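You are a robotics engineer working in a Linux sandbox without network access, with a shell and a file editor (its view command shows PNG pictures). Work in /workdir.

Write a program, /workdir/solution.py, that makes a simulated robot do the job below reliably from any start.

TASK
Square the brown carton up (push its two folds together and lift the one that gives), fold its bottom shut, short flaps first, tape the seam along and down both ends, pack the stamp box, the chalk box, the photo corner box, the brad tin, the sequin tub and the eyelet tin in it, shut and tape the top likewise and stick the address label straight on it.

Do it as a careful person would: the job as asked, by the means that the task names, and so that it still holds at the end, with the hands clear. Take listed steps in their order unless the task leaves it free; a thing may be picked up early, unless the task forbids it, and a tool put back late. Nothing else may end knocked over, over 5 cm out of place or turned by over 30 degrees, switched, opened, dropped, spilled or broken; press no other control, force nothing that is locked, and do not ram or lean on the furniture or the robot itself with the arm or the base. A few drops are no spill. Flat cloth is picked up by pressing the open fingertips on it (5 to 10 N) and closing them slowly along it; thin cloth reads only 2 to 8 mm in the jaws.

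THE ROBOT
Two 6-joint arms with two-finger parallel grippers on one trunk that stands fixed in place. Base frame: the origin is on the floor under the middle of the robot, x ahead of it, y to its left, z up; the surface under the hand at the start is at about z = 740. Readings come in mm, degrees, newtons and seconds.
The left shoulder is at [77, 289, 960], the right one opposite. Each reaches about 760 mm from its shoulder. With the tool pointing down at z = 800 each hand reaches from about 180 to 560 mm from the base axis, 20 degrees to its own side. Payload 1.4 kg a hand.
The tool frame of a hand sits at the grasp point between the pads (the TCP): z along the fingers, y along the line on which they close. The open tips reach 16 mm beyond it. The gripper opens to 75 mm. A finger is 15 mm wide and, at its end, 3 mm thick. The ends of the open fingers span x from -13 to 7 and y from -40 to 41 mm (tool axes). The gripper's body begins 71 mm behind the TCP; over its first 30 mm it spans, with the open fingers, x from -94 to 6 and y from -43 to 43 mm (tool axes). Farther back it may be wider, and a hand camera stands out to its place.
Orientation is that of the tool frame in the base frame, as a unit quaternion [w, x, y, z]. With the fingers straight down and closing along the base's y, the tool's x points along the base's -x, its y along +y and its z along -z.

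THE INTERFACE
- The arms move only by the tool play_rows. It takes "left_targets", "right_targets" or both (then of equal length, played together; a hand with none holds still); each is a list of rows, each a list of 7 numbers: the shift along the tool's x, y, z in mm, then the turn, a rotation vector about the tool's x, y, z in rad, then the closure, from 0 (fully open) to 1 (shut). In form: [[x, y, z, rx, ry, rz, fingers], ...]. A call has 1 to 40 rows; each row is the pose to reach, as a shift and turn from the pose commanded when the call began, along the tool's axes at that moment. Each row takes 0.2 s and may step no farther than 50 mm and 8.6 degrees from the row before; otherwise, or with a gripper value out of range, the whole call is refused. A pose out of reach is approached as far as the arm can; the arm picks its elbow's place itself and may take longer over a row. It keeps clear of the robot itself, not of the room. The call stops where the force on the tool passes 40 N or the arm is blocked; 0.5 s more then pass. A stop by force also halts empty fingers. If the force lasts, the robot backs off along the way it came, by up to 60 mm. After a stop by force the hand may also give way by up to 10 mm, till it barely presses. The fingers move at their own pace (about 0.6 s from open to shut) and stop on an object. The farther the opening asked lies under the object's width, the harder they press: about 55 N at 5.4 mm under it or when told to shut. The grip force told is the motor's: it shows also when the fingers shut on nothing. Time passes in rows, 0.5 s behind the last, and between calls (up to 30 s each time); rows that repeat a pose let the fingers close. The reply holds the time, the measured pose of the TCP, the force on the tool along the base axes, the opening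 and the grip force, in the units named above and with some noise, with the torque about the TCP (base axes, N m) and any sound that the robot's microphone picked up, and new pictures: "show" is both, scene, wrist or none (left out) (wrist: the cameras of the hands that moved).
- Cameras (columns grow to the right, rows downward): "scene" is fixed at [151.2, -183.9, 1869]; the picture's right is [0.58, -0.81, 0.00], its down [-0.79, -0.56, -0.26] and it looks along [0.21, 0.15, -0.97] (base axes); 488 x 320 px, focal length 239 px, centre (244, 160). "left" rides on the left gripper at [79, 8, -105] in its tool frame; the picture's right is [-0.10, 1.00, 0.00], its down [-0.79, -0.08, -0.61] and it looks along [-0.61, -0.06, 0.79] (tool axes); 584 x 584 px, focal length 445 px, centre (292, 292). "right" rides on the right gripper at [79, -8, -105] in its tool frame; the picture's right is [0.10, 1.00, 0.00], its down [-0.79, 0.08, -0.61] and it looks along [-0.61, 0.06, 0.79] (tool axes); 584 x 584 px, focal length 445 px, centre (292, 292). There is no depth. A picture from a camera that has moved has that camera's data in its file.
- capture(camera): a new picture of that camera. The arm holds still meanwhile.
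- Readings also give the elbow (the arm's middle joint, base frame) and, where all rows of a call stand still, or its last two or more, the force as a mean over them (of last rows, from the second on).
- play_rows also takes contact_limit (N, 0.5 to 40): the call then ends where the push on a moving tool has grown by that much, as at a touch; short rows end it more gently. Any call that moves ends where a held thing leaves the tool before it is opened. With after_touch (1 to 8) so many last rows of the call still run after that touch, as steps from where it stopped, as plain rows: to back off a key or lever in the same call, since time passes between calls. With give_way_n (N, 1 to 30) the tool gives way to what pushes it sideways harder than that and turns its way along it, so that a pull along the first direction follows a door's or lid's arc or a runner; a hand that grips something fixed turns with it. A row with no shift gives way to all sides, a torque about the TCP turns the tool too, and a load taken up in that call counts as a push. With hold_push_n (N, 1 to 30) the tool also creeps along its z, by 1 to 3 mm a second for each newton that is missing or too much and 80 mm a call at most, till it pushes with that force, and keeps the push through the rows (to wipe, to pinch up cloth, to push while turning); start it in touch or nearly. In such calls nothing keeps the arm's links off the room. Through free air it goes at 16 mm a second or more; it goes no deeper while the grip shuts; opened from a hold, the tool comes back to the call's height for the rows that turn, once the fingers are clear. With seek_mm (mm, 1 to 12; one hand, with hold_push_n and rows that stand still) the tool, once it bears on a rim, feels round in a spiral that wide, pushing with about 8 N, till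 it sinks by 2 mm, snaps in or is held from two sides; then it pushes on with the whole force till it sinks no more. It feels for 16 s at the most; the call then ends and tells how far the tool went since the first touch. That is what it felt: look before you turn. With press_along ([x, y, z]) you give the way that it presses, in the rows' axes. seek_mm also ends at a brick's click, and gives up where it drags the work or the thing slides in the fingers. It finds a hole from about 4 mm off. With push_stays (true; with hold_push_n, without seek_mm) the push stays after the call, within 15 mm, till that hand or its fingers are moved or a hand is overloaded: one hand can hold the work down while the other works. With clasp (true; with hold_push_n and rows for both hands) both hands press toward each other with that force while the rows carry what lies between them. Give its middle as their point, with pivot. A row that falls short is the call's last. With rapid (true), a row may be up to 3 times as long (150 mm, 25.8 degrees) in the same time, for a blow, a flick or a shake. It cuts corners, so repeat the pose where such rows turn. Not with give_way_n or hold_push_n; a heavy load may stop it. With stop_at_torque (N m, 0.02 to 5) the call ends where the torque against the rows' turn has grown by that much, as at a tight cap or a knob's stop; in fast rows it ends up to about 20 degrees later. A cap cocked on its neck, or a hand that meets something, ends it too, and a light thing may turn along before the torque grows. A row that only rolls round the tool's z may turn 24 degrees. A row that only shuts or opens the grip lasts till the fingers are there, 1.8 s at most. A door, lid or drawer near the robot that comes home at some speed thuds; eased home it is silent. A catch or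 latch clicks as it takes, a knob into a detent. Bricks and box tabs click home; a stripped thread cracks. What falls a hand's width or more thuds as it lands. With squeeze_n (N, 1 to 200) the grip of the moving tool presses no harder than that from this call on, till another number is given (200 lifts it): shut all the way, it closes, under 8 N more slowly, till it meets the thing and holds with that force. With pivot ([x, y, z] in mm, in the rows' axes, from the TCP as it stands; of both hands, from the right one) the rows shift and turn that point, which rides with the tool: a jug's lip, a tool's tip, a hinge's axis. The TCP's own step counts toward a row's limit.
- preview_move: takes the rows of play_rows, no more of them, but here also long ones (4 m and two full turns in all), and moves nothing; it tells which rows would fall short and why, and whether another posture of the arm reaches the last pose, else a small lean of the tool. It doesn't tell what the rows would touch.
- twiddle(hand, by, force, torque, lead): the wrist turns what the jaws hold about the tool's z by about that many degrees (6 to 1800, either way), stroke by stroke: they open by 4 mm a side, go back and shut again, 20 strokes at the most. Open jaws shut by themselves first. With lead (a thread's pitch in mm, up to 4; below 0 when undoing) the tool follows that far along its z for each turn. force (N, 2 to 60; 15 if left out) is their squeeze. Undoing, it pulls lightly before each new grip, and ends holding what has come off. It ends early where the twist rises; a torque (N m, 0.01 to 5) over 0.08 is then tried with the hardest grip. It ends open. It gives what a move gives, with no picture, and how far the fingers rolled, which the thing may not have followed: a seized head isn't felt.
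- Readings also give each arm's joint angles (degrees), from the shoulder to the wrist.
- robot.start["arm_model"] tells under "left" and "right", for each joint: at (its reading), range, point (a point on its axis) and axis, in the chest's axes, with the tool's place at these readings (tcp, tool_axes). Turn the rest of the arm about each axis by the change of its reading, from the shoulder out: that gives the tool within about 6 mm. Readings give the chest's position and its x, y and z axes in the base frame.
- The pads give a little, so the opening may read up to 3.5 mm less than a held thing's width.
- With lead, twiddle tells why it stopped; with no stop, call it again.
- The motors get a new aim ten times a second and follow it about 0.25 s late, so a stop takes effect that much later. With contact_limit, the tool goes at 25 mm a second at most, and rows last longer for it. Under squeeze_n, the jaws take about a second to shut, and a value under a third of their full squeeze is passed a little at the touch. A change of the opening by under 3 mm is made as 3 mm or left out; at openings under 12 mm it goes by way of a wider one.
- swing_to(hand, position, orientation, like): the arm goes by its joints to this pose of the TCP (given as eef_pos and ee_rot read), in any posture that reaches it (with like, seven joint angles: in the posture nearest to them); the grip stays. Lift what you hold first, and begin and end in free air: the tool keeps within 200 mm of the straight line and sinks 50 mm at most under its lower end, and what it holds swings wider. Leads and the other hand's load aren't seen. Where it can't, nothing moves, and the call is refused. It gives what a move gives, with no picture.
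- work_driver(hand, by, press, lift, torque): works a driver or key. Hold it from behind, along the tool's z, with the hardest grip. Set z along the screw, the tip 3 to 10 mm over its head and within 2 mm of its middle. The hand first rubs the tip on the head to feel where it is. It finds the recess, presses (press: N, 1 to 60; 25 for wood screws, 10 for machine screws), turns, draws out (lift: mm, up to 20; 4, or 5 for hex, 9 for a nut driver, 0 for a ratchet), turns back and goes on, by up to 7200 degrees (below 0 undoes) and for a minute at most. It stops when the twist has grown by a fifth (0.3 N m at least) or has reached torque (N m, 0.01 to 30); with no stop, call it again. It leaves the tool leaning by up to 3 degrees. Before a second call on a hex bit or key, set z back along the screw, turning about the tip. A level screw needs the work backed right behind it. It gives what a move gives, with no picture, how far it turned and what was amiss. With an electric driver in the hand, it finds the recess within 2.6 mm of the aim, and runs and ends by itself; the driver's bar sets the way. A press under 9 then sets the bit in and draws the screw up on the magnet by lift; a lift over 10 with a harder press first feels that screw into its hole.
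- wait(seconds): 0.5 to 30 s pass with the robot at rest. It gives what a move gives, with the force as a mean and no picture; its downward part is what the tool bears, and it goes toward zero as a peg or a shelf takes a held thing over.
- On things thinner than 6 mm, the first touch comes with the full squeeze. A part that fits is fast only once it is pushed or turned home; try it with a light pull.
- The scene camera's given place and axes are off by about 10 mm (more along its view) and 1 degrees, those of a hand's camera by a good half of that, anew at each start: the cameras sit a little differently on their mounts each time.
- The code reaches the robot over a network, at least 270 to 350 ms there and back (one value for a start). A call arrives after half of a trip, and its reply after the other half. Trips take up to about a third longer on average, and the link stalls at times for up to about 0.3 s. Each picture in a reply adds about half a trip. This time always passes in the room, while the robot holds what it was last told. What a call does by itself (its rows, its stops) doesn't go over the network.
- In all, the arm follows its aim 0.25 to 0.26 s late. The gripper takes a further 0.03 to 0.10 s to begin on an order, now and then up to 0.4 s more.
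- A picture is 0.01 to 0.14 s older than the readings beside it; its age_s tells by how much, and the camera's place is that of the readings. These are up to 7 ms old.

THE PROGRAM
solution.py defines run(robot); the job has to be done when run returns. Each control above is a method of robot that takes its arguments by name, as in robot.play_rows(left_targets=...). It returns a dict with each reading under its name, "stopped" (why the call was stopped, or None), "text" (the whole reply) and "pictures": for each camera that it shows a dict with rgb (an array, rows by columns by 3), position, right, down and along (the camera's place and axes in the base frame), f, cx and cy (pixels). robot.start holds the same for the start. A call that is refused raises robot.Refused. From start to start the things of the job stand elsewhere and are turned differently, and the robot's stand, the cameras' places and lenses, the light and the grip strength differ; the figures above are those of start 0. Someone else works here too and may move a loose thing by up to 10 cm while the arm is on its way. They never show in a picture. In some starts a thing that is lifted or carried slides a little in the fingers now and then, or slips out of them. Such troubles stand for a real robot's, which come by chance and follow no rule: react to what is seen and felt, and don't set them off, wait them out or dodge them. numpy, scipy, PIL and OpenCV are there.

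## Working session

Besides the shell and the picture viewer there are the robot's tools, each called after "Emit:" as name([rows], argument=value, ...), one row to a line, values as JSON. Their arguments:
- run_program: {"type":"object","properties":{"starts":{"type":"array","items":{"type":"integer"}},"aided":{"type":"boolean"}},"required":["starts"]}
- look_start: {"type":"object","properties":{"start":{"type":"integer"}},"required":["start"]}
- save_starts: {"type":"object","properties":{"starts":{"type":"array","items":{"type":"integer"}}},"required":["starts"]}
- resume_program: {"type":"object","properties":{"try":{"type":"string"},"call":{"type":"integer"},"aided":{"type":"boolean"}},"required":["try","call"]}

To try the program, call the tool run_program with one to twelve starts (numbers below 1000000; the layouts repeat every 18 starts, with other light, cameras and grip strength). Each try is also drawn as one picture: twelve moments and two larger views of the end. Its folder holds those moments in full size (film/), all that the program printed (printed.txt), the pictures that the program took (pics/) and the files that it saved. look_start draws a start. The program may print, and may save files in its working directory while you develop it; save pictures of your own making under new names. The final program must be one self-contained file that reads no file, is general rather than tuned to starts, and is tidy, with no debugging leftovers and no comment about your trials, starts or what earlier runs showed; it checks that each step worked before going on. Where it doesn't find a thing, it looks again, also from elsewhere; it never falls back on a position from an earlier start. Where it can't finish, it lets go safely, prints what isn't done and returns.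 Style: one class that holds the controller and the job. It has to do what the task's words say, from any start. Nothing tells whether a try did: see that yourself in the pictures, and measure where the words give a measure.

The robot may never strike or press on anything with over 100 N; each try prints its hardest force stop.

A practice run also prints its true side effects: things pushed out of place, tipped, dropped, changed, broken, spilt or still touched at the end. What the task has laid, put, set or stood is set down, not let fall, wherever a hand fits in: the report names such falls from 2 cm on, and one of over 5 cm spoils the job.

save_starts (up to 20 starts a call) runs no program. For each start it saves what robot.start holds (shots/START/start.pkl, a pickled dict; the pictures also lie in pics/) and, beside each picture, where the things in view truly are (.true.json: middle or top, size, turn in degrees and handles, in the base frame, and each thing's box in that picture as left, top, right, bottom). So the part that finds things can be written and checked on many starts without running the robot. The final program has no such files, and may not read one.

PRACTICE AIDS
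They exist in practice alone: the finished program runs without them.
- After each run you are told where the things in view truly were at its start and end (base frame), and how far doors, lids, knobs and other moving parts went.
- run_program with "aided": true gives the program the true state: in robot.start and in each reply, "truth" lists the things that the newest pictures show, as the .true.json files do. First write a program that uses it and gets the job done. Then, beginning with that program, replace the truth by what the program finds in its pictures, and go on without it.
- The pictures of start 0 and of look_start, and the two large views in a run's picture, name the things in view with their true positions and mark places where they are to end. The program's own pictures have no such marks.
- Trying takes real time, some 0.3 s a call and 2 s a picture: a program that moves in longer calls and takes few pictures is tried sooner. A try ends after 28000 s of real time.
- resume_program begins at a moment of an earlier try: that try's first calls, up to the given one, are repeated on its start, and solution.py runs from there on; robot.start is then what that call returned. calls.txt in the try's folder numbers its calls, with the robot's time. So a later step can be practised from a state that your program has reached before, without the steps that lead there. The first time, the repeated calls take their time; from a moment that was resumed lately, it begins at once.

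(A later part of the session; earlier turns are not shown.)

Emit:
run_program(starts=[36,38,39,40,41,42,43,44,49,52,53], aided=true)

```text
start 36: the program ran to its end; ended at 2012 s after 747 calls; force stops 0; side effects: none; picture: runs/130_start36/film.png
truly, at the start (base frame, mm): stamp box middle [253.0, -226.0, 755.0], turned -111.0 degrees; brown carton inside top [291.0, 99.0, 825.0], turned -78.0 degrees; chalk box middle [398.0, -221.0, 751.0], turned -35.0 degrees; photo corner box middle [530.0, -193.0, 758.0], turned -120.0 degrees; brad tin middle [317.0, -395.0, 752.0], turned 94.0 degrees; sequin tub middle [615.0, -235.0, 759.0], turned 104.0 degrees; eyelet tin middle [593.0, 504.0, 755.0], turned -25.0 degrees; address label middle [485.0, -379.0, 815.0], turned -60.0 degrees; brown carton left wall middle [329.0, 138.0, 750.0], turned to 2.0 degrees (shut 90.0, open 0.0); brown carton left bottom flap middle [243.0, 119.0, 750.0], turned to 0.0 degrees (shut 90.0, open 0.0); brown carton front bottom flap middle [246.0, 89.0, 743.0], turned to 0.0 degrees (shut 90.0, open 0.0); brown carton left top flap middle [414.0, 157.0, 750.0], turned to 0.0 degrees (shut 90.0, open 0.0); brown carton right bottom flap middle [290.0, -96.0, 746.0], turned to -0.0 degrees (shut 90.0, open 0.0); brown carton front top flap middle [424.0, 128.0, 743.0], turned to 0.0 degrees (shut 90.0, open 0.0); brown carton right wall middle [376.0, -77.0, 746.0], turned to 2.0 degrees (shut 90.0, open 0.0); brown carton back bottom flap middle [280.0, -67.0, 753.0], turned to 0.0 degrees (shut 90.0, open 0.0)
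truly, at the end (base frame, mm): address label middle [452.0, 81.0, 847.0], turned -49.0 degrees; red tape gun middle [391.0, 329.0, 769.0], turned 1.0 degrees; brown carton front top flap middle [398.0, 137.0, 844.0], turned to 90.2 degrees (shut 90.0, open 0.0); label feeder middle [507.0, -366.0, 777.0], turned -60.0 degrees; brown carton left top flap middle [368.0, 60.0, 841.0], turned to 89.9 degrees (shut 90.0, open 0.0); brown carton back top flap middle [450.0, 73.0, 844.0], turned to 90.2 degrees (shut 90.0, open 0.0); brown carton left wall middle [337.0, 35.0, 794.0], turned to 89.8 degrees (shut 90.0, open 0.0)
truly, parts that move: brown carton left wall turns from 90 (shut) to 0 (open) degrees: 2 at the start, 2 to 135 on the way, 89.8 at the end; brown carton left bottom flap turns from 90 (shut) to 0 (open) degrees: 0 at the start, 0 to 156.2 on the way, 89.7 at the end; brown carton front bottom flap turns from 90 (shut) to 0 (open) degrees: 0 at the start, -1.5 to 90.3 on the way, 90 at the end; brown carton left top flap turns from 90 (shut) to 0 (open) degrees: 0 at the start, 0 to 139 on the way, 89.9 at the end; brown carton right bottom flap turns from 90 (shut) to 0 (open) degrees: -0 at the start, -0.2 to 143.3 on the way, 89.7 at the end; brown carton front top flap turns from 90 (shut) to 0 (open) degrees: 0 at the start, -0.3 to 90.3 on the way, 90.2 at the end; brown carton right wall turns from 90 (shut) to 0 (open) degrees: 2 at the start, 2 to 135 on the way, 89.8 at the end; brown carton back bottom flap turns from 90 (shut) to 0 (open) degrees: 0 at the start, -0.4 to 90.3 on the way, 90 at the end
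time 2012.1

start 38: the program ran to its end; ended at 1998 s after 748 calls; force stops 0; side effects: none; picture: runs/130_start38/film.png
truly, at the start (base frame, mm): brown carton middle [313.0, 27.0, 743.0], turned -100.0 degrees; stamp box middle [204.0, -378.0, 755.0], turned -36.0 degrees; brown carton inside top [269.0, 35.0, 825.0], turned -100.0 degrees; chalk box middle [492.0, -150.0, 752.0], turned 15.0 degrees; photo corner box middle [266.0, -284.0, 757.0], turned -134.0 degrees; brad tin middle [214.0, -496.0, 752.0], turned 18.0 degrees; sequin tub middle [471.0, -332.0, 759.0], turned 52.0 degrees; eyelet tin middle [498.0, 423.0, 755.0], turned -52.0 degrees; address label middle [412.0, -466.0, 815.0], turned -69.0 degrees; brown carton left wall middle [318.0, 57.0, 750.0], turned to 2.0 degrees (shut 90.0, open 0.0); brown carton left bottom flap middle [232.0, 73.0, 750.0], turned to 0.0 degrees (shut 90.0, open 0.0); brown carton front bottom flap middle [223.0, 44.0, 743.0], turned to 0.0 degrees (shut 90.0, open 0.0); brown carton back wall middle [284.0, -130.0, 753.0], turned to 178.0 degrees (shut 90.0, open 0.0); label feeder middle [436.0, -457.0, 777.0], turned -69.0 degrees; brown carton left top flap middle [404.0, 41.0, 750.0], turned to 0.0 degrees (shut 90.0, open 0.0); brown carton front top flap middle [403.0, 11.0, 743.0], turned to 0.0 degrees (shut 90.0, open 0.0)
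truly, at the end (base frame, mm): address label middle [446.0, 62.0, 847.0], turned -53.0 degrees; red tape gun middle [401.0, 290.0, 769.0], turned 3.0 degrees; brown carton front top flap middle [397.0, 120.0, 844.0], turned to 90.2 degrees (shut 90.0, open 0.0); label feeder middle [436.0, -457.0, 777.0], turned -69.0 degrees; brown carton left top flap middle [362.0, 46.0, 841.0], turned to 89.9 degrees (shut 90.0, open 0.0); brown carton back top flap middle [444.0, 53.0, 844.0], turned to 90.2 degrees (shut 90.0, open 0.0); brown carton left wall middle [329.0, 23.0, 794.0], turned to 89.7 degrees (shut 90.0, open 0.0)
truly, parts that move: brown carton left wall turns from 90 (shut) to 0 (open) degrees: 2 at the start, 2 to 135 on the way, 89.7 at the end; brown carton left bottom flap turns from 90 (shut) to 0 (open) degrees: 0 at the start, 0 to 154.7 on the way, 89.7 at the end; brown carton front bottom flap turns from 90 (shut) to 0 (open) degrees: 0 at the start, -2.9 to 90.4 on the way, 90 at the end; brown carton back wall turns from 90 (shut) to 0 (open) degrees: 178 at the start, 45 to 178 on the way, 90.3 at the end; brown carton left top flap turns from 90 (shut) to 0 (open) degrees: 0 at the start, -0.3 to 139 on the way, 89.9 at the end; brown carton front top flap turns from 90 (shut) to 0 (open) degrees: 0 at the start, -1.2 to 90.3 on the way, 90.2 at the end; brown carton back bottom flap turns from 90 (shut) to 0 (open) degrees: 0 at the start, -1.9 to 90.3 on the way, 90 at the end; brown carton right wall turns from 90 (shut) to 0 (open) degrees: 2 at the start, 2 to 135 on the way, 89.7 at the end
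In tape_seam, the tape does not run out along the seam.
time 1997.9

start 39: the program ran to its end; ended at 2030 s after 725 calls; force stops 0; side effects: none; picture: runs/130_start39/film.png
truly, at the start (base frame, mm): brown carton middle [294.0, 114.0, 743.0], turned -80.0 degrees; stamp box middle [389.0, -346.0, 755.0], turned -177.0 degrees; brown carton inside top [250.0, 106.0, 825.0], turned -80.0 degrees; chalk box middle [588.0, -211.0, 751.0], turned -75.0 degrees; photo corner box middle [292.0, -281.0, 757.0], turned -161.0 degrees; sequin tub middle [332.0, -457.0, 759.0], turned 123.0 degrees; eyelet tin middle [638.0, 382.0, 755.0], turned 112.0 degrees; address label middle [489.0, -401.0, 815.0], turned -88.0 degrees; brown carton front bottom flap middle [204.0, 98.0, 743.0], turned to 0.0 degrees (shut 90.0, open 0.0); brown carton left wall middle [289.0, 144.0, 750.0], turned to 2.0 degrees (shut 90.0, open 0.0); brown carton back wall middle [321.0, -44.0, 753.0], turned to 178.0 degrees (shut 90.0, open 0.0); brown carton left bottom flap middle [203.0, 129.0, 750.0], turned to 0.0 degrees (shut 90.0, open 0.0); brown carton back bottom flap middle [231.0, -59.0, 753.0], turned to 0.0 degrees (shut 90.0, open 0.0); brown carton right wall middle [327.0, -74.0, 746.0], turned to 2.0 degrees (shut 90.0, open 0.0); brown carton right bottom flap middle [240.0, -88.0, 746.0], turned to -0.0 degrees (shut 90.0, open 0.0); brown carton front top flap middle [384.0, 129.0, 743.0], turned to 0.0 degrees (shut 90.0, open 0.0)
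truly, at the end (base frame, mm): brown carton middle [371.0, 171.0, 794.0], turned 38.0 degrees; red tape gun middle [392.0, 356.0, 769.0], turned 18.0 degrees; brown carton front top flap middle [396.0, 139.0, 844.0], turned to 90.1 degrees (shut 90.0, open 0.0); brown carton right top flap middle [478.0, 151.0, 841.0], turned to 90.0 degrees (shut 90.0, open 0.0); label feeder middle [515.0, -400.0, 777.0], turned -88.0 degrees; brown carton right wall middle [510.0, 176.0, 794.0], turned to 89.8 degrees (shut 90.0, open 0.0); brown carton back top flap middle [447.0, 75.0, 844.0], turned to 90.3 degrees (shut 90.0, open 0.0)
truly, parts that move: brown carton front bottom flap turns from 90 (shut) to 0 (open) degrees: 0 at the start, -1.6 to 90.4 on the way, 90 at the end; brown carton left wall turns from 90 (shut) to 0 (open) degrees: 2 at the start, 2 to 135 on the way, 89.8 at the end; brown carton back wall turns from 90 (shut) to 0 (open) degrees: 178 at the start, 45 to 178 on the way, 90.2 at the end; brown carton left bottom flap turns from 90 (shut) to 0 (open) degrees: 0 at the start, -0.3 to 156.4 on the way, 89.7 at the end; brown carton back bottom flap turns from 90 (shut) to 0 (open) degrees: 0 at the start, -1.3 to 90.3 on the way, 90 at the end; brown carton right wall turns from 90 (shut) to 0 (open) degrees: 2 at the start, 2 to 135 on the way, 89.8 at the end; brown carton right bottom flap turns from 90 (shut) to 0 (open) degrees: -0 at the start, -0 to 147.3 on the way, 89.7 at the end; brown carton front top flap turns from 90 (shut) to 0 (open) degrees: 0 at the start, -0.2 to 90.3 on the way, 90.1 at the end
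time 2029.4

start 40: the program ran to its end; ended at 1900 s after 694 calls; force stops 0; side effects: none; picture: runs/130_start40/film.png
truly, at the start (base frame, mm): brown carton middle [431.0, 120.0, 743.0], turned -91.0 degrees; stamp box middle [368.0, -372.0, 755.0], turned -114.0 degrees; brown carton inside top [386.0, 122.0, 825.0], turned -91.0 degrees; chalk box middle [536.0, -197.0, 751.0], turned -91.0 degrees; photo corner box middle [649.0, 14.0, 758.0], turned -108.0 degrees; brad tin middle [497.0, -379.0, 752.0], turned -57.0 degrees; sequin tub middle [464.0, -174.0, 759.0], turned 63.0 degrees; eyelet tin middle [569.0, 547.0, 755.0], turned 162.0 degrees; address label middle [600.0, -330.0, 815.0], turned -92.0 degrees; brown carton left bottom flap middle [344.0, 153.0, 750.0], turned to 0.0 degrees (shut 90.0, open 0.0); brown carton front bottom flap middle [339.0, 123.0, 743.0], turned to 0.0 degrees (shut 90.0, open 0.0); brown carton left wall middle [431.0, 151.0, 750.0], turned to 2.0 degrees (shut 90.0, open 0.0); brown carton back bottom flap middle [335.0, -37.0, 753.0], turned to 0.0 degrees (shut 90.0, open 0.0); brown carton back wall middle [427.0, -39.0, 753.0], turned to 178.0 degrees (shut 90.0, open 0.0); brown carton right bottom flap middle [339.0, -67.0, 746.0], turned to -0.0 degrees (shut 90.0, open 0.0); brown carton left top flap middle [519.0, 148.0, 750.0], turned to 0.0 degrees (shut 90.0, open 0.0)
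truly, at the end (base frame, mm): brown carton middle [486.0, -54.0, 794.0], turned -152.0 degrees; address label middle [465.0, -16.0, 846.0], turned -62.0 degrees; red tape gun middle [466.0, 404.0, 769.0], turned 8.0 degrees; brown carton back wall middle [409.0, 91.0, 794.0], turned to 90.3 degrees (shut 90.0, open 0.0); brown carton back top flap middle [428.0, 55.0, 845.0], turned to 89.9 degrees (shut 90.0, open 0.0); brown carton right wall middle [349.0, -33.0, 794.0], turned to 89.7 degrees (shut 90.0, open 0.0); brown carton front top flap middle [467.0, -18.0, 844.0], turned to 90.3 degrees (shut 90.0, open 0.0); label feeder middle [626.0, -331.0, 777.0], turned -92.0 degrees; brown carton left wall middle [547.0, 71.0, 794.0], turned to 89.7 degrees (shut 90.0, open 0.0)
truly, parts that move: brown carton left bottom flap turns from 90 (shut) to 0 (open) degrees: 0 at the start, -0.1 to 155.4 on the way, 89.7 at the end; brown carton front bottom flap turns from 90 (shut) to 0 (open) degrees: 0 at the start, -6.9 to 90.4 on the way, 90 at the end; brown carton left wall turns from 90 (shut) to 0 (open) degrees: 2 at the start, 2 to 135 on the way, 89.7 at the end; brown carton back bottom flap turns from 90 (shut) to 0 (open) degrees: 0 at the start, -3.4 to 90.3 on the way, 90 at the end; brown carton back wall turns from 90 (shut) to 0 (open) degrees: 178 at the start, 45 to 178 on the way, 90.3 at the end; brown carton right bottom flap turns from 90 (shut) to 0 (open) degrees: -0 at the start, -0 to 147.4 on the way, 89.7 at the end; brown carton left top flap turns from 90 (shut) to 0 (open) degrees: 0 at the start, 0 to 139 on the way, 90 at the end; brown carton back top flap turns from 90 (shut) to 0 (open) degrees: 0 at the start, -0.8 to 90.3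 on the way, 89.9 at the end
time 1899.9

start 41: the program ran to its end; ended at 2010 s after 733 calls; force stops 0; side effects: none; picture: runs/130_start41/film.png
truly, at the start (base frame, mm): brown carton middle [386.0, 22.0, 743.0], turned -101.0 degrees; stamp box middle [375.0, -326.0, 755.0], turned 76.0 degrees; brown carton inside top [342.0, 30.0, 825.0], turned -101.0 degrees; chalk box middle [336.0, -433.0, 751.0], turned -77.0 degrees; photo corner box middle [589.0, 1.0, 758.0], turned -76.0 degrees; brad tin middle [458.0, -380.0, 752.0], turned -150.0 degrees; sequin tub middle [598.0, -255.0, 760.0], turned 132.0 degrees; eyelet tin middle [671.0, 257.0, 755.0], turned 134.0 degrees; address label middle [618.0, -450.0, 815.0], turned -94.0 degrees; brown carton left bottom flap middle [306.0, 68.0, 750.0], turned to 0.0 degrees (shut 90.0, open 0.0); brown carton left wall middle [391.0, 51.0, 750.0], turned to 2.0 degrees (shut 90.0, open 0.0); brown carton front bottom flap middle [296.0, 39.0, 743.0], turned to 0.0 degrees (shut 90.0, open 0.0); brown carton left top flap middle [477.0, 34.0, 750.0], turned to 0.0 degrees (shut 90.0, open 0.0); red tape gun middle [421.0, 232.0, 769.0], turned 1.0 degrees; brown carton front top flap middle [475.0, 4.0, 743.0], turned to 0.0 degrees (shut 90.0, open 0.0); brown carton back bottom flap middle [265.0, -118.0, 753.0], turned to 0.0 degrees (shut 90.0, open 0.0)
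truly, at the end (base frame, mm): brown carton middle [414.0, 96.0, 794.0], turned 29.0 degrees; address label middle [471.0, -14.0, 846.0], turned -63.0 degrees; red tape gun middle [420.0, 229.0, 769.0], turned 1.0 degrees; brown carton front top flap middle [433.0, 60.0, 844.0], turned to 90.1 degrees (shut 90.0, open 0.0); brown carton left wall middle [355.0, -29.0, 794.0], turned to 89.8 degrees (shut 90.0, open 0.0); brown carton right top flap middle [515.0, 58.0, 841.0], turned to 90.0 degrees (shut 90.0, open 0.0); brown carton back top flap middle [473.0, -12.0, 844.0], turned to 90.3 degrees (shut 90.0, open 0.0); brown carton back wall middle [492.0, -47.0, 794.0], turned to 90.2 degrees (shut 90.0, open 0.0); brown carton right wall middle [551.0, 78.0, 794.0], turned to 89.8 degrees (shut 90.0, open 0.0); label feeder middle [644.0, -452.0, 777.0], turned -94.0 degrees
truly, parts that move: brown carton left bottom flap turns from 90 (shut) to 0 (open) degrees: 0 at the start, 0 to 155.1 on the way, 89.7 at the end; brown carton left wall turns from 90 (shut) to 0 (open) degrees: 2 at the start, 2 to 135 on the way, 89.8 at the end; brown carton front bottom flap turns from 90 (shut) to 0 (open) degrees: 0 at the start, -2.3 to 90.3 on the way, 90 at the end; brown carton left top flap turns from 90 (shut) to 0 (open) degrees: 0 at the start, 0 to 139 on the way, 90 at the end; brown carton front top flap turns from 90 (shut) to 0 (open) degrees: 0 at the start, 0 to 90.3 on the way, 90.1 at the end; brown carton back bottom flap turns from 90 (shut) to 0 (open) degrees: 0 at the start, -2.2 to 90.3 on the way, 90 at the end; brown carton right wall turns from 90 (shut) to 0 (open) degrees: 2 at the start, 2 to 135 on the way, 89.8 at the end; brown carton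 back wall turns from 90 (shut) to 0 (open) degrees: 178 at the start, 45 to 178 on the way, 90.2 at the end
In fold_short_flaps, a move was stopped (a pose was out of reach).
time 2010.3

start 42: the program ran to its end; ended at 1858 s after 705 calls; force stops 0; side effects: none; picture: runs/130_start42/film.png
truly, at the start (base frame, mm): brown carton middle [410.0, 116.0, 743.0], turned -80.0 degrees; stamp box middle [370.0, -229.0, 755.0], turned 179.0 degrees; brown carton inside top [366.0, 109.0, 825.0], turned -80.0 degrees; chalk box middle [332.0, -416.0, 751.0], turned -32.0 degrees; photo corner box middle [531.0, -206.0, 758.0], turned -72.0 degrees; brad tin middle [527.0, -468.0, 752.0], turned 127.0 degrees; sequin tub middle [438.0, -360.0, 759.0], turned 22.0 degrees; eyelet tin middle [667.0, 333.0, 755.0], turned -106.0 degrees; address label middle [597.0, -345.0, 815.0], turned -79.0 degrees; brown carton left bottom flap middle [319.0, 131.0, 750.0], turned to 0.0 degrees (shut 90.0, open 0.0); brown carton front bottom flap middle [320.0, 100.0, 743.0], turned to 0.0 degrees (shut 90.0, open 0.0); brown carton left wall middle [405.0, 146.0, 750.0], turned to 2.0 degrees (shut 90.0, open 0.0); brown carton back bottom flap middle [348.0, -57.0, 753.0], turned to 0.0 degrees (shut 90.0, open 0.0); brown carton right bottom flap middle [357.0, -86.0, 746.0], turned to -0.0 degrees (shut 90.0, open 0.0); brown carton back wall middle [438.0, -41.0, 753.0], turned to 178.0 degrees (shut 90.0, open 0.0); brown carton left top flap middle [491.0, 161.0, 750.0], turned to 0.0 degrees (shut 90.0, open 0.0)
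truly, at the end (base frame, mm): brown carton middle [413.0, 96.0, 794.0], turned 27.0 degrees; address label middle [469.0, -12.0, 846.0], turned -63.0 degrees; red tape gun middle [427.0, 355.0, 769.0], turned -17.0 degrees; brown carton front top flap middle [431.0, 59.0, 845.0], turned to 90.0 degrees (shut 90.0, open 0.0); brown carton left wall middle [350.0, -28.0, 794.0], turned to 89.7 degrees (shut 90.0, open 0.0); brown carton right top flap middle [513.0, 55.0, 841.0], turned to 90.0 degrees (shut 90.0, open 0.0); brown carton back top flap middle [468.0, -14.0, 844.0], turned to 90.3 degrees (shut 90.0, open 0.0); brown carton back wall middle [487.0, -50.0, 794.0], turned to 90.3 degrees (shut 90.0, open 0.0); label feeder middle [623.0, -340.0, 777.0], turned -79.0 degrees; brown carton right wall middle [550.0, 73.0, 794.0], turned to 89.7 degrees (shut 90.0, open 0.0)
truly, parts that move: brown carton left bottom flap turns from 90 (shut) to 0 (open) degrees: 0 at the start, 0 to 153.4 on the way, 89.7 at the end; brown carton front bottom flap turns from 90 (shut) to 0 (open) degrees: 0 at the start, -1.6 to 90.4 on the way, 90 at the end; brown carton left wall turns from 90 (shut) to 0 (open) degrees: 2 at the start, 2 to 135 on the way, 89.7 at the end; brown carton back bottom flap turns from 90 (shut) to 0 (open) degrees: 0 at the start, -1.6 to 90.3 on the way, 90 at the end; brown carton right bottom flap turns from 90 (shut) to 0 (open) degrees: -0 at the start, -0 to 147.5 on the way, 89.7 at the end; brown carton back wall turns from 90 (shut) to 0 (open) degrees: 178 at the start, 45 to 178 on the way, 90.3 at the end; brown carton left top flap turns from 90 (shut) to 0 (open) degrees: 0 at the start, -0.2 to 139 on the way, 90 at the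 end; brown carton front top flap turns from 90 (shut) to 0 (open) degrees: 0 at the start, -0.8 to 90.3 on the way, 90 at the end
time 1857.8

start 43: the program ran to its end; ended at 2540 s after 990 calls; force stops 0; side effects: none; picture: runs/130_start43/film.png
truly, at the start (base frame, mm): brown carton middle [467.0, 139.0, 743.0], turned -74.0 degrees; stamp box middle [370.0, -193.0, 755.0], turned -103.0 degrees; brown carton inside top [424.0, 126.0, 825.0], turned -74.0 degrees; chalk box middle [536.0, -210.0, 751.0], turned 43.0 degrees; photo corner box middle [683.0, -207.0, 757.0], turned 166.0 degrees; brad tin middle [350.0, -332.0, 752.0], turned -103.0 degrees; sequin tub middle [492.0, -299.0, 759.0], turned -82.0 degrees; eyelet tin middle [712.0, 353.0, 755.0], turned 77.0 degrees; address label middle [647.0, -326.0, 815.0], turned -109.0 degrees; brown carton left bottom flap middle [374.0, 143.0, 750.0], turned to 0.0 degrees (shut 90.0, open 0.0); brown carton front bottom flap middle [379.0, 113.0, 743.0], turned to 0.0 degrees (shut 90.0, open 0.0); brown carton back bottom flap middle [424.0, -40.0, 753.0], turned to 0.0 degrees (shut 90.0, open 0.0); brown carton left wall middle [458.0, 168.0, 750.0], turned to 2.0 degrees (shut 90.0, open 0.0); brown carton back wall middle [512.0, -15.0, 753.0], turned to 178.0 degrees (shut 90.0, open 0.0); brown carton left top flap middle [542.0, 192.0, 750.0], turned to 0.0 degrees (shut 90.0, open 0.0); brown carton front top flap middle [555.0, 164.0, 743.0], turned to 0.0 degrees (shut 90.0, open 0.0)
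truly, at the end (base frame, mm): brown carton middle [418.0, 120.0, 794.0], turned 26.0 degrees; address label middle [468.0, 6.0, 846.0], turned -65.0 degrees; red tape gun middle [488.0, 410.0, 769.0], turned 1.0 degrees; brown carton front top flap middle [436.0, 83.0, 845.0], turned to 90.1 degrees (shut 90.0, open 0.0); brown carton front bottom flap middle [436.0, 83.0, 743.0], turned to 90.0 degrees (shut 90.0, open 0.0); brown carton right top flap middle [518.0, 78.0, 841.0], turned to 90.0 degrees (shut 90.0, open 0.0); brown carton left wall middle [354.0, -3.0, 794.0], turned to 89.8 degrees (shut 90.0, open 0.0); brown carton back top flap middle [472.0, 10.0, 844.0], turned to 90.3 degrees (shut 90.0, open 0.0); brown carton right wall middle [555.0, 95.0, 794.0], turned to 89.8 degrees (shut 90.0, open 0.0); brown carton back wall middle [490.0, -27.0, 794.0], turned to 90.2 degrees (shut 90.0, open 0.0)
truly, parts that move: brown carton left bottom flap turns from 90 (shut) to 0 (open) degrees: 0 at the start, -0.4 to 155.6 on the way, 89.7 at the end; brown carton front bottom flap turns from 90 (shut) to 0 (open) degrees: 0 at the start, -5.9 to 90.4 on the way, 90 at the end; brown carton back bottom flap turns from 90 (shut) to 0 (open) degrees: 0 at the start, -5.4 to 90.4 on the way, 90 at the end; brown carton left wall turns from 90 (shut) to 0 (open) degrees: 2 at the start, 2 to 135 on the way, 89.8 at the end; brown carton back wall turns from 90 (shut) to 0 (open) degrees: 178 at the start, 45 to 178 on the way, 90.2 at the end; brown carton left top flap turns from 90 (shut) to 0 (open) degrees: 0 at the start, -0.2 to 139.1 on the way, 90 at the end; brown carton front top flap turns from 90 (shut) to 0 (open) degrees: 0 at the start,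 -1.1 to 90.3 on the way, 90.1 at the end; brown carton back top flap turns from 90 (shut) to 0 (open) degrees: 0 at the start, -0.6 to 90.3 on the way, 90.3 at the end
In clear_away, the fingers do not get round the photo corner box.
In tape_seam, the tape does not run out along the seam.
In pack, the fingers do not get round the eyelet tin.
In tape_seam, a move was stopped (a pose was out of reach).
In tape_seam, the left hand finds no way to [258. -79. 999.].
In tape_seam, the tape has a gap.
time 2540.1

start 44: the program ran to its end; ended at 2088 s after 768 calls; force stops 0; side effects: none; picture: runs/130_start44/film.png
truly, at the start (base frame, mm): brown carton middle [499.0, 87.0, 743.0], turned -106.0 degrees; stamp box middle [333.0, -220.0, 755.0], turned -19.0 degrees; brown carton inside top [457.0, 100.0, 825.0], turned -106.0 degrees; chalk box middle [406.0, -310.0, 751.0], turned 7.0 degrees; photo corner box middle [498.0, -488.0, 757.0], turned -173.0 degrees; brad tin middle [406.0, -416.0, 752.0], turned -1.0 degrees; sequin tub middle [533.0, -311.0, 759.0], turned 54.0 degrees; eyelet tin middle [691.0, 493.0, 755.0], turned 92.0 degrees; address label middle [709.0, -276.0, 815.0], turned -106.0 degrees; brown carton left bottom flap middle [424.0, 141.0, 750.0], turned to 0.0 degrees (shut 90.0, open 0.0); brown carton front bottom flap middle [412.0, 113.0, 743.0], turned to 0.0 degrees (shut 90.0, open 0.0); brown carton right bottom flap middle [362.0, -70.0, 746.0], turned to -0.0 degrees (shut 90.0, open 0.0); brown carton back bottom flap middle [367.0, -40.0, 753.0], turned to 0.0 degrees (shut 90.0, open 0.0); brown carton right wall middle [446.0, -95.0, 746.0], turned to 2.0 degrees (shut 90.0, open 0.0); brown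 carton left wall middle [508.0, 116.0, 750.0], turned to 2.0 degrees (shut 90.0, open 0.0); brown carton back wall middle [454.0, -66.0, 753.0], turned to 178.0 degrees (shut 90.0, open 0.0)
truly, at the end (base frame, mm): brown carton middle [477.0, -64.0, 794.0], turned -155.0 degrees; address label middle [458.0, -27.0, 846.0], turned -65.0 degrees; red tape gun middle [511.0, 339.0, 769.0], turned -10.0 degrees; brown carton back wall middle [407.0, 84.0, 794.0], turned to 90.3 degrees (shut 90.0, open 0.0); brown carton back top flap middle [424.0, 47.0, 845.0], turned to 89.9 degrees (shut 90.0, open 0.0); brown carton right wall middle [340.0, -37.0, 794.0], turned to 89.7 degrees (shut 90.0, open 0.0); brown carton front top flap middle [459.0, -27.0, 844.0], turned to 90.3 degrees (shut 90.0, open 0.0); brown carton left top flap middle [506.0, 40.0, 841.0], turned to 90.0 degrees (shut 90.0, open 0.0); brown carton left wall middle [543.0, 57.0, 794.0], turned to 89.7 degrees (shut 90.0, open 0.0)
truly, parts that move: brown carton left bottom flap turns from 90 (shut) to 0 (open) degrees: 0 at the start, 0 to 155 on the way, 89.7 at the end; brown carton front bottom flap turns from 90 (shut) to 0 (open) degrees: 0 at the start, -6.5 to 90.4 on the way, 90 at the end; brown carton right bottom flap turns from 90 (shut) to 0 (open) degrees: -0 at the start, -0 to 148 on the way, 89.7 at the end; brown carton back bottom flap turns from 90 (shut) to 0 (open) degrees: 0 at the start, -2.3 to 90.3 on the way, 90 at the end; brown carton right wall turns from 90 (shut) to 0 (open) degrees: 2 at the start, 2 to 135 on the way, 89.7 at the end; brown carton left wall turns from 90 (shut) to 0 (open) degrees: 2 at the start, 2 to 135 on the way, 89.7 at the end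; brown carton back wall turns from 90 (shut) to 0 (open) degrees: 178 at the start, 45 to 178 on the way, 90.3 at the end; brown carton left top flap turns from 90 (shut) to 0 (open) degrees: 0 at the start, -0.7 to 139 on the way, 90 at the end
In tape_seam, a move was stopped (stopped in row 27 (left hand): the arm was blocked; the commanded pose is now the measured one).
In tape_seam, a move was stopped (a pose was out of reach).
In pack, the fingers do not get round the eyelet tin.
In tape_seam, a move was stopped (a pose was out of reach).
time 2088.2

start 49: the program ran to its end; ended at 1954 s after 716 calls; force stops 0; side effects: none; picture: runs/130_start49/film.png
truly, at the start (base frame, mm): brown carton middle [425.0, 170.0, 743.0], turned -90.0 degrees; stamp box middle [331.0, -165.0, 756.0], turned -69.0 degrees; brown carton inside top [380.0, 170.0, 825.0], turned -90.0 degrees; chalk box middle [490.0, -179.0, 751.0], turned -44.0 degrees; photo corner box middle [358.0, -383.0, 757.0], turned -137.0 degrees; brad tin middle [370.0, -288.0, 752.0], turned 91.0 degrees; sequin tub middle [595.0, -206.0, 759.0], turned 71.0 degrees; eyelet tin middle [623.0, 488.0, 755.0], turned -158.0 degrees; address label middle [545.0, -308.0, 815.0], turned -90.0 degrees; brown carton left bottom flap middle [337.0, 200.0, 750.0], turned to 0.0 degrees (shut 90.0, open 0.0); brown carton front bottom flap middle [334.0, 170.0, 743.0], turned to 0.0 degrees (shut 90.0, open 0.0); brown carton left wall middle [425.0, 200.0, 750.0], turned to 2.0 degrees (shut 90.0, open 0.0); brown carton left top flap middle [512.0, 200.0, 750.0], turned to 0.0 degrees (shut 90.0, open 0.0); brown carton back bottom flap middle [334.0, 10.0, 753.0], turned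 to 0.0 degrees (shut 90.0, open 0.0); brown carton front top flap middle [516.0, 170.0, 743.0], turned to 0.0 degrees (shut 90.0, open 0.0); brown carton back wall middle [425.0, 10.0, 753.0], turned to 178.0 degrees (shut 90.0, open 0.0)
truly, at the end (base frame, mm): brown carton middle [402.0, 136.0, 794.0], turned 29.0 degrees; address label middle [465.0, 27.0, 846.0], turned -64.0 degrees; red tape gun middle [447.0, 372.0, 769.0], turned 0.0 degrees; brown carton front top flap middle [422.0, 100.0, 845.0], turned to 90.1 degrees (shut 90.0, open 0.0); label feeder middle [571.0, -308.0, 777.0], turned -90.0 degrees; brown carton back top flap middle [463.0, 29.0, 844.0], turned to 90.3 degrees (shut 90.0, open 0.0); brown carton right wall middle [540.0, 119.0, 794.0], turned to 89.7 degrees (shut 90.0, open 0.0)
truly, parts that move: brown carton left bottom flap turns from 90 (shut) to 0 (open) degrees: 0 at the start, 0 to 148.1 on the way, 89.7 at the end; brown carton front bottom flap turns from 90 (shut) to 0 (open) degrees: 0 at the start, -1.6 to 90.3 on the way, 90 at the end; brown carton left wall turns from 90 (shut) to 0 (open) degrees: 2 at the start, 2 to 135 on the way, 89.7 at the end; brown carton left top flap turns from 90 (shut) to 0 (open) degrees: 0 at the start, -0.1 to 139 on the way, 90 at the end; brown carton back bottom flap turns from 90 (shut) to 0 (open) degrees: 0 at the start, -1.3 to 90.3 on the way, 90 at the end; brown carton front top flap turns from 90 (shut) to 0 (open) degrees: 0 at the start, -0.3 to 90.3 on the way, 90.1 at the end; brown carton back wall turns from 90 (shut) to 0 (open) degrees: 178 at the start, 45 to 178 on the way, 90.3 at the end; brown carton right bottom flap turns from 90 (shut) to 0 (open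) degrees: -0 at the start, -0 to 146.1 on the way, 89.7 at the end
time 1953.8

start 52: the program ran to its end; ended at 1803 s after 680 calls; force stops 0; side effects: none; picture: runs/130_start52/film.png
truly, at the start (base frame, mm): brown carton middle [442.0, 60.0, 743.0], turned -98.0 degrees; stamp box middle [303.0, -273.0, 755.0], turned -13.0 degrees; brown carton inside top [398.0, 67.0, 825.0], turned -98.0 degrees; chalk box middle [409.0, -263.0, 752.0], turned 91.0 degrees; photo corner box middle [631.0, -279.0, 757.0], turned -57.0 degrees; sequin tub middle [600.0, -182.0, 760.0], turned -162.0 degrees; eyelet tin middle [598.0, 393.0, 755.0], turned -142.0 degrees; address label middle [504.0, -451.0, 815.0], turned -124.0 degrees; brown carton right bottom flap middle [328.0, -115.0, 746.0], turned to -0.0 degrees (shut 90.0, open 0.0); brown carton back bottom flap middle [328.0, -85.0, 753.0], turned to 0.0 degrees (shut 90.0, open 0.0); brown carton back wall middle [419.0, -98.0, 753.0], turned to 178.0 degrees (shut 90.0, open 0.0); brown carton back top flap middle [509.0, -111.0, 753.0], turned to 0.0 degrees (shut 90.0, open 0.0); brown carton left bottom flap middle [360.0, 103.0, 750.0], turned to 0.0 degrees (shut 90.0, open 0.0); brown carton front bottom flap middle [352.0, 74.0, 743.0], turned to 0.0 degrees (shut 90.0, open 0.0); brown carton left wall middle [447.0, 90.0, 750.0], turned to 2.0 degrees (shut 90.0, open 0.0); brown carton front top flap middle [533.0, 47.0, 743.0], turned to 0.0 degrees (shut 90.0, open 0.0)
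truly, at the end (base frame, mm): brown carton middle [406.0, 105.0, 794.0], turned 29.0 degrees; address label middle [465.0, -3.0, 846.0], turned -61.0 degrees; red tape gun middle [462.0, 267.0, 769.0], turned 3.0 degrees; brown carton front top flap middle [426.0, 69.0, 844.0], turned to 90.1 degrees (shut 90.0, open 0.0); label feeder middle [526.0, -465.0, 777.0], turned -124.0 degrees; brown carton left wall middle [349.0, -21.0, 794.0], turned to 89.7 degrees (shut 90.0, open 0.0); brown carton left top flap middle [384.0, -1.0, 841.0], turned to 90.0 degrees (shut 90.0, open 0.0); brown carton back top flap middle [467.0, -2.0, 844.0], turned to 90.3 degrees (shut 90.0, open 0.0); brown carton back wall middle [487.0, -38.0, 794.0], turned to 90.3 degrees (shut 90.0, open 0.0)
truly, parts that move: brown carton right bottom flap turns from 90 (shut) to 0 (open) degrees: -0 at the start, -0.3 to 147.9 on the way, 89.7 at the end; brown carton back bottom flap turns from 90 (shut) to 0 (open) degrees: 0 at the start, -0.7 to 90.3 on the way, 90 at the end; brown carton back wall turns from 90 (shut) to 0 (open) degrees: 178 at the start, 45 to 178 on the way, 90.3 at the end; brown carton back top flap turns from 90 (shut) to 0 (open) degrees: 0 at the start, -0.7 to 90.3 on the way, 90.3 at the end; brown carton left bottom flap turns from 90 (shut) to 0 (open) degrees: 0 at the start, 0 to 155.8 on the way, 89.7 at the end; brown carton front bottom flap turns from 90 (shut) to 0 (open) degrees: 0 at the start, -1.4 to 90.3 on the way, 90 at the end; brown carton left wall turns from 90 (shut) to 0 (open) degrees: 2 at the start, 2 to 135 on the way, 89.7 at the end; brown carton front top flap turns from 90 (shut) to 0 (open) degrees: 0 at the start, -0.3 to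 90.3 on the way, 90.1 at the end
time 1802.8

start 53: the program ran to its end; ended at 2420 s after 923 calls; force stops 0; side effects: none; picture: runs/130_start53/film.png
truly, at the start (base frame, mm): brown carton middle [325.0, 70.0, 743.0], turned -90.0 degrees; stamp box middle [215.0, -266.0, 755.0], turned 18.0 degrees; brown carton inside top [280.0, 70.0, 825.0], turned -90.0 degrees; chalk box middle [278.0, -507.0, 751.0], turned -77.0 degrees; photo corner box middle [487.0, 21.0, 758.0], turned 83.0 degrees; brad tin middle [326.0, -375.0, 752.0], turned -107.0 degrees; sequin tub middle [413.0, -235.0, 760.0], turned -68.0 degrees; eyelet tin middle [517.0, 445.0, 755.0], turned -70.0 degrees; address label middle [445.0, -408.0, 815.0], turned -90.0 degrees; brown carton left bottom flap middle [238.0, 100.0, 750.0], turned to 0.0 degrees (shut 90.0, open 0.0); brown carton front bottom flap middle [234.0, 70.0, 743.0], turned to 0.0 degrees (shut 90.0, open 0.0); brown carton left wall middle [325.0, 100.0, 750.0], turned to 2.0 degrees (shut 90.0, open 0.0); brown carton back bottom flap middle [234.0, -90.0, 753.0], turned to 0.0 degrees (shut 90.0, open 0.0); brown carton back wall middle [325.0, -90.0, 753.0], turned to 178.0 degrees (shut 90.0, open 0.0); brown carton left top flap middle [412.0, 100.0, 750.0], turned to 0.0 degrees (shut 90.0, open 0.0); brown carton front top flap middle [416.0, 70.0, 743.0], turned to 0.0 degrees (shut 90.0, open 0.0)
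truly, at the end (base frame, mm): brown carton middle [356.0, 127.0, 794.0], turned 38.0 degrees; address label middle [445.0, -408.0, 815.0], turned -90.0 degrees; red tape gun middle [367.0, 281.0, 769.0], turned 0.0 degrees; label feeder middle [471.0, -408.0, 777.0], turned -90.0 degrees; brown carton front top flap middle [381.0, 95.0, 845.0], turned to 89.9 degrees (shut 90.0, open 0.0); brown carton right top flap middle [463.0, 105.0, 841.0], turned to 89.7 degrees (shut 90.0, open 0.0); brown carton left top flap middle [350.0, 19.0, 841.0], turned to 89.7 degrees (shut 90.0, open 0.0); brown carton back top flap middle [431.0, 30.0, 845.0], turned to 89.9 degrees (shut 90.0, open 0.0); brown carton left wall middle [317.0, -6.0, 794.0], turned to 89.7 degrees (shut 90.0, open 0.0); brown carton back wall middle [456.0, -3.0, 794.0], turned to 90.3 degrees (shut 90.0, open 0.0)
truly, parts that move: brown carton left bottom flap turns from 90 (shut) to 0 (open) degrees: 0 at the start, -0.1 to 151.2 on the way, 89.7 at the end; brown carton front bottom flap turns from 90 (shut) to 0 (open) degrees: 0 at the start, -4.4 to 90.3 on the way, 90 at the end; brown carton left wall turns from 90 (shut) to 0 (open) degrees: 2 at the start, 2 to 135 on the way, 89.7 at the end; brown carton back bottom flap turns from 90 (shut) to 0 (open) degrees: 0 at the start, -5.4 to 90.3 on the way, 90 at the end; brown carton back wall turns from 90 (shut) to 0 (open) degrees: 178 at the start, 45 to 178 on the way, 90.3 at the end; brown carton left top flap turns from 90 (shut) to 0 (open) degrees: 0 at the start, -0.2 to 139 on the way, 89.7 at the end; brown carton front top flap turns from 90 (shut) to 0 (open) degrees: 0 at the start, -0.4 to 90.3 on the way, 89.9 at the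 end; brown carton back top flap turns from 90 (shut) to 0 (open) degrees: 0 at the start, -2.9 to 90.3 on the way, 89.9 at the end
In pack, the stamp box is out of reach.
In pack, the stamp box is out of reach.
In pack, the fingers do not get round the stamp box.
In pack, the chalk box is not between the fingers.
In pack, the eyelet tin does not stay in its place.
In tape_seam, a move was stopped (a pose was out of reach).
In tape_seam, the carton is not as it should be.
In tape_seam, the carton is not as it should be.
In tape_seam, a move was stopped (a pose was out of reach).
In tape_seam, the carton is not as it should be.
In tape_seam, a move was stopped (a pose was out of reach).
FAILED 24 taping the top
time 2362.1
```

```bash
cd /workdir/runs; for r in 130_start*; do echo $r $(grep "  label" $r/dev.txt | tail -2); done; grep -n -v "^    [0-9]" 130_start53/dev.txt | tail -75 | cut -c1-220
```

```text
130_start36 label [ 8.2 -35.2 2.4] label [ 8.1 -35.8 2. ]
130_start38 label [ 4.1 -33.3 1.5] label [ 4. -33.3 0.8]
130_start39 label [ 3.6 -36. -0.2] label [ 4.1 -36.8 -0.5]
130_start40 label [ -0.9 -37.4 -0.4] label [ -1.3 -36.8 -0.6]
130_start41 label [ -2.8 -40.8 -1.4] label [ -2.9 -40.6 -1.7]
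130_start42 label [ -0.1 -39. -0. ] label [ -0.4 -39.2 -0.2]
130_start43 label [ -6.8 -39.2 -1.3] label [ -7.3 -39.9 -1.3]
130_start44 label [ -1.1 -39.9 0.5] label [ -1.5 -39.7 0.4]
130_start49 label [ -0.5 -41.8 -2.5] label [ -0.7 -41.3 -2.8]
130_start52 label [ -5.3 -39.1 -0.2] label [ -5.8 -39.9 -0.3]
130_start53
111:pack['sequin tub'] 606-622
112:In pack, the eyelet tin does not stay in its place.
113:  [644] box [400.  11. -58.  91.] [0. 0. 0. 0.] q0.96 err[-0.5  2.8  0. ] 1.1 W88/92 B90/90/90/- T1/1/1/0
114:pack['eyelet tin'] 622-659
115:  inside ['stamp box', 'chalk box', 'photo corner box', 'brad tin', 'sequin tub', 'eyelet tin']
116:check_packing 659-666
117:  bend (0, 42.0, 7) True calls [45, 3, 2, 2, 38, 38]
118:  bend (2, 42.0, 7) True calls [44, 3, 3, 3, 38, 38]
119:  [686] box [402.  11. -58.  91.] [15.  0. 15.  0.] q0.97 err[1.1 1.3 0. ] 1.7 W88/92 B90/90/90/- T14/14/1/0
120:  [701] box [401.  10. -60.  91.] [87.  0. 87.  0.] q0.95 err[-1.6  1.8  0. ] 0.0 W88/92 B90/-/90/- T84/84/0/-0
121:fold_short_flaps 666-701
122:  [714] box [409.  67.  39.  94.] [87.  0. 87.  0.] q0.92 err[-2.  -0.2  0. ] 0.6 W88/92 B90/-/90/- T84/84/1/-0
123:  bend (1, 42.0, 7) True calls [44, 2, 2, 2, 38, 38]
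124:  bend (3, 42.0, 7) True calls [44, 3, 3, 3, 38, 38]
125:  [733] box [405.  64.  38.  90.] [87. 13. 87. 14.] q0.94 err[-0.   0.2  0. ] -0.4 W90/90 B90/-/90/- T84/84/14/14
126:  [748] box [410.  66.  38.  95.] [87. 53. 87. 53.] q0.94 err[-1.6 -2.2  0. ] -0.2 W90/90 B90/-/90/- T87/87/50/52
127:fold_long_flaps 701-748
128:  [759] box [406.  63.  38.  91.] [90. 90. 90. 90.] q0.99 err[-0.7 -1.4  0. ] -0.2 W-/90 B90/90/90/90 T90/90/90/90
129:  held [26.  -2.8 -1.2] [15.  54.3 59.3] place [405.   61.   37.8]
130:  TEXT 767 left hand out of reach, approached as far as the arm can: row 38 (row 38: the arm would meet the other arm; short by 19.0 mm and 4.0 degrees)
131:In tape_seam, a move was stopped (a pose was out of reach).
132:    fit n2 wide0 q0.83 [404.3  67.1  37.7  90.2] [90. 90. 90. 90.]
133:    fit n2 wide0 q0.82 [403.6  66.1  37.4  92.7] [87. 53. 87. 53.]
134:    fit n2 wide1 q0.84 [404.   67.1  37.9  89.3] [90. 90. 90. 90.]
135:    fit n2 wide1 q0.82 [415.1  74.3  37.3  97. ] [87. 53. 87. 53.]
136:    fit n3 wide0 q0.88 [405.8  68.1  37.5  92.1] [90. 90. 90. 90.]
137:    fit n3 wide0 q0.87 [405.5  67.7  37.4  91.7] [87. 53. 87. 53.]
138:    fit n3 wide1 q0.87 [406.2  68.4  37.7  91.2] [90. 90. 90. 90.]
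139:    fit n3 wide1 q0.87 [406.4  68.7  37.7  92. ] [87. 53. 87. 53.]
140:In tape_seam, the carton is not as it should be.
141:    fit n2 wide0 q0.85 [416.1  75.9  38.1  88.3] [90. 90. 90. 90.]
142:    fit n2 wide0 q0.85 [426.3  74.1  32.9  86.2] [87. 53. 87. 53.]
143:    fit n2 wide1 q0.85 [421.2  78.6  37.9  83.2] [90. 90. 90. 90.]
144:    fit n2 wide1 q0.85 [417.9  76.9  38.2  84.2] [87. 53. 87. 53.]
145:    fit n3 wide0 q0.88 [414.1  71.4  36.4  85.9] [90. 90. 90. 90.]
146:    fit n3 wide0 q0.89 [413.7  71.2  36.3  85.3] [87. 53. 87. 53.]
147:    fit n3 wide1 q0.89 [413.5  71.7  37.1  84.4] [90. 90. 90. 90.]
148:    fit n3 wide1 q0.89 [420.4  68.1  28.4  93.8] [87. 53. 87. 53.]
149:In tape_seam, the carton is not as it should be.
150:    fit n2 wide0 q0.89 [430.3  83.2  34.1  88.2] [90. 90. 90. 90.]
151:    fit n2 wide0 q0.90 [426.4  79.5  33.   93.1] [87. 53. 87. 53.]
152:    fit n2 wide1 q0.90 [434.6  81.1  31.7  86.9] [87. 53. 87. 53.]
153:  [801] box [430.  80.  31.  92.] [90. 90. 90. 90.] q0.90 err[29.5 19.7  0. ] -7.1 W90/90 B90/-/90/90 T88/88/53/53
154:  [810] box [410.  68.  38.  95.] [87. 53. 87. 53.] q0.94 err[-1.4 -0.3  0. ] -0.5 W90/90 B90/-/90/90 T88/88/53/53
155:  [819] box [406.  63.  38.  90.] [90. 90. 90. 90.] q0.98 err[-0.6 -1.1  0. ] -0.3 W-/90 B90/90/90/90 T90/90/90/90
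156:  held [27.4 -0.5 -1.3] [15.  53.7 57.3] place [405.   61.   37.8]
157:  TEXT 830 left hand out of reach, approached as far as the arm can: row 4 (row 4: the arm would meet the other arm; short by 21.0 mm and 2.0 degrees)
158:In tape_seam, a move was stopped (a pose was out of reach).
159:    fit n2 wide0 q0.86 [432.4  80.8  33.   96.2] [90. 90. 90. 90.]
160:    fit n2 wide0 q0.86 [430.3  86.5  37.2  90.2] [87. 53. 87. 53.]
161:    fit n2 wide1 q0.87 [431.9  87.   36.6  92.5] [90. 90. 90. 90.]
162:    fit n2 wide1 q0.87 [432.   84.1  34.6  94.8] [87. 53. 87. 53.]
163:    fit n3 wide0 q0.89 [426.8  83.4  36.8  94.9] [90. 90. 90. 90.]
164:    fit n3 wide0 q0.89 [425.6  82.8  37.   93. ] [87. 53. 87. 53.]
165:    fit n3 wide1 q0.89 [426.8  83.7  36.8  91.7] [90. 90. 90. 90.]
166:    fit n3 wide1 q0.88 [430.9  81.4  33.6  96.3] [87. 53. 87. 53.]
167:In tape_seam, the carton is not as it should be.
168:  [852] box [442.  90.  34.  92.] [90. 90. 90. 90.] q0.92 err[37.6 27.5  0. ] -3.6 W90/90 B90/-/90/90 T88/88/53/53
169:  [861] box [410.  67.  38.  95.] [87. 53. 87. 53.] q0.94 err[-1.6 -1.1  0. ] -0.5 W90/90 B90/-/90/90 T88/88/53/53
170:  [870] box [406.  64.  38.  91.] [90. 90. 90. 90.] q0.99 err[-0.8 -1.1  0. ] -0.2 W-/90 B90/90/90/90 T90/90/90/90
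171:  held [25.3 -1.2 -1. ] [15.  54.7 59. ] place [405.   61.   37.8]
173:  gun -131 handle [-23.5   1.2   0.5] middle [-24.2   0.2  -6.1] tilt 94
174:  boxoff -131 [1.3 0.4 0. ] 0.2
175:  TEXT 883 heard: rip
177:  TEXT 884 heard: rip
187:  TEXT 893 heard: snap, rip
190:  gun -80 handle [-26.9   0.9   0.6] middle [-26.4  -0.9  -6.6] tilt 89
191:  boxoff -80 [-49.4   0.4   0. ] 0.2
192:  TEXT 896 right hand out of reach, approached as far as the arm can: row 3 (row 3: the arm would meet the other arm; short by 41.0 mm and 6.0 degrees)
193:In tape_seam, a move was stopped (a pose was out of reach).
194:tape_seam 748-900
195:FAILED 24 taping the top
196:time 2362.1
197:  TEXT 903 heard: snap
198:tidy_up 900-923
```

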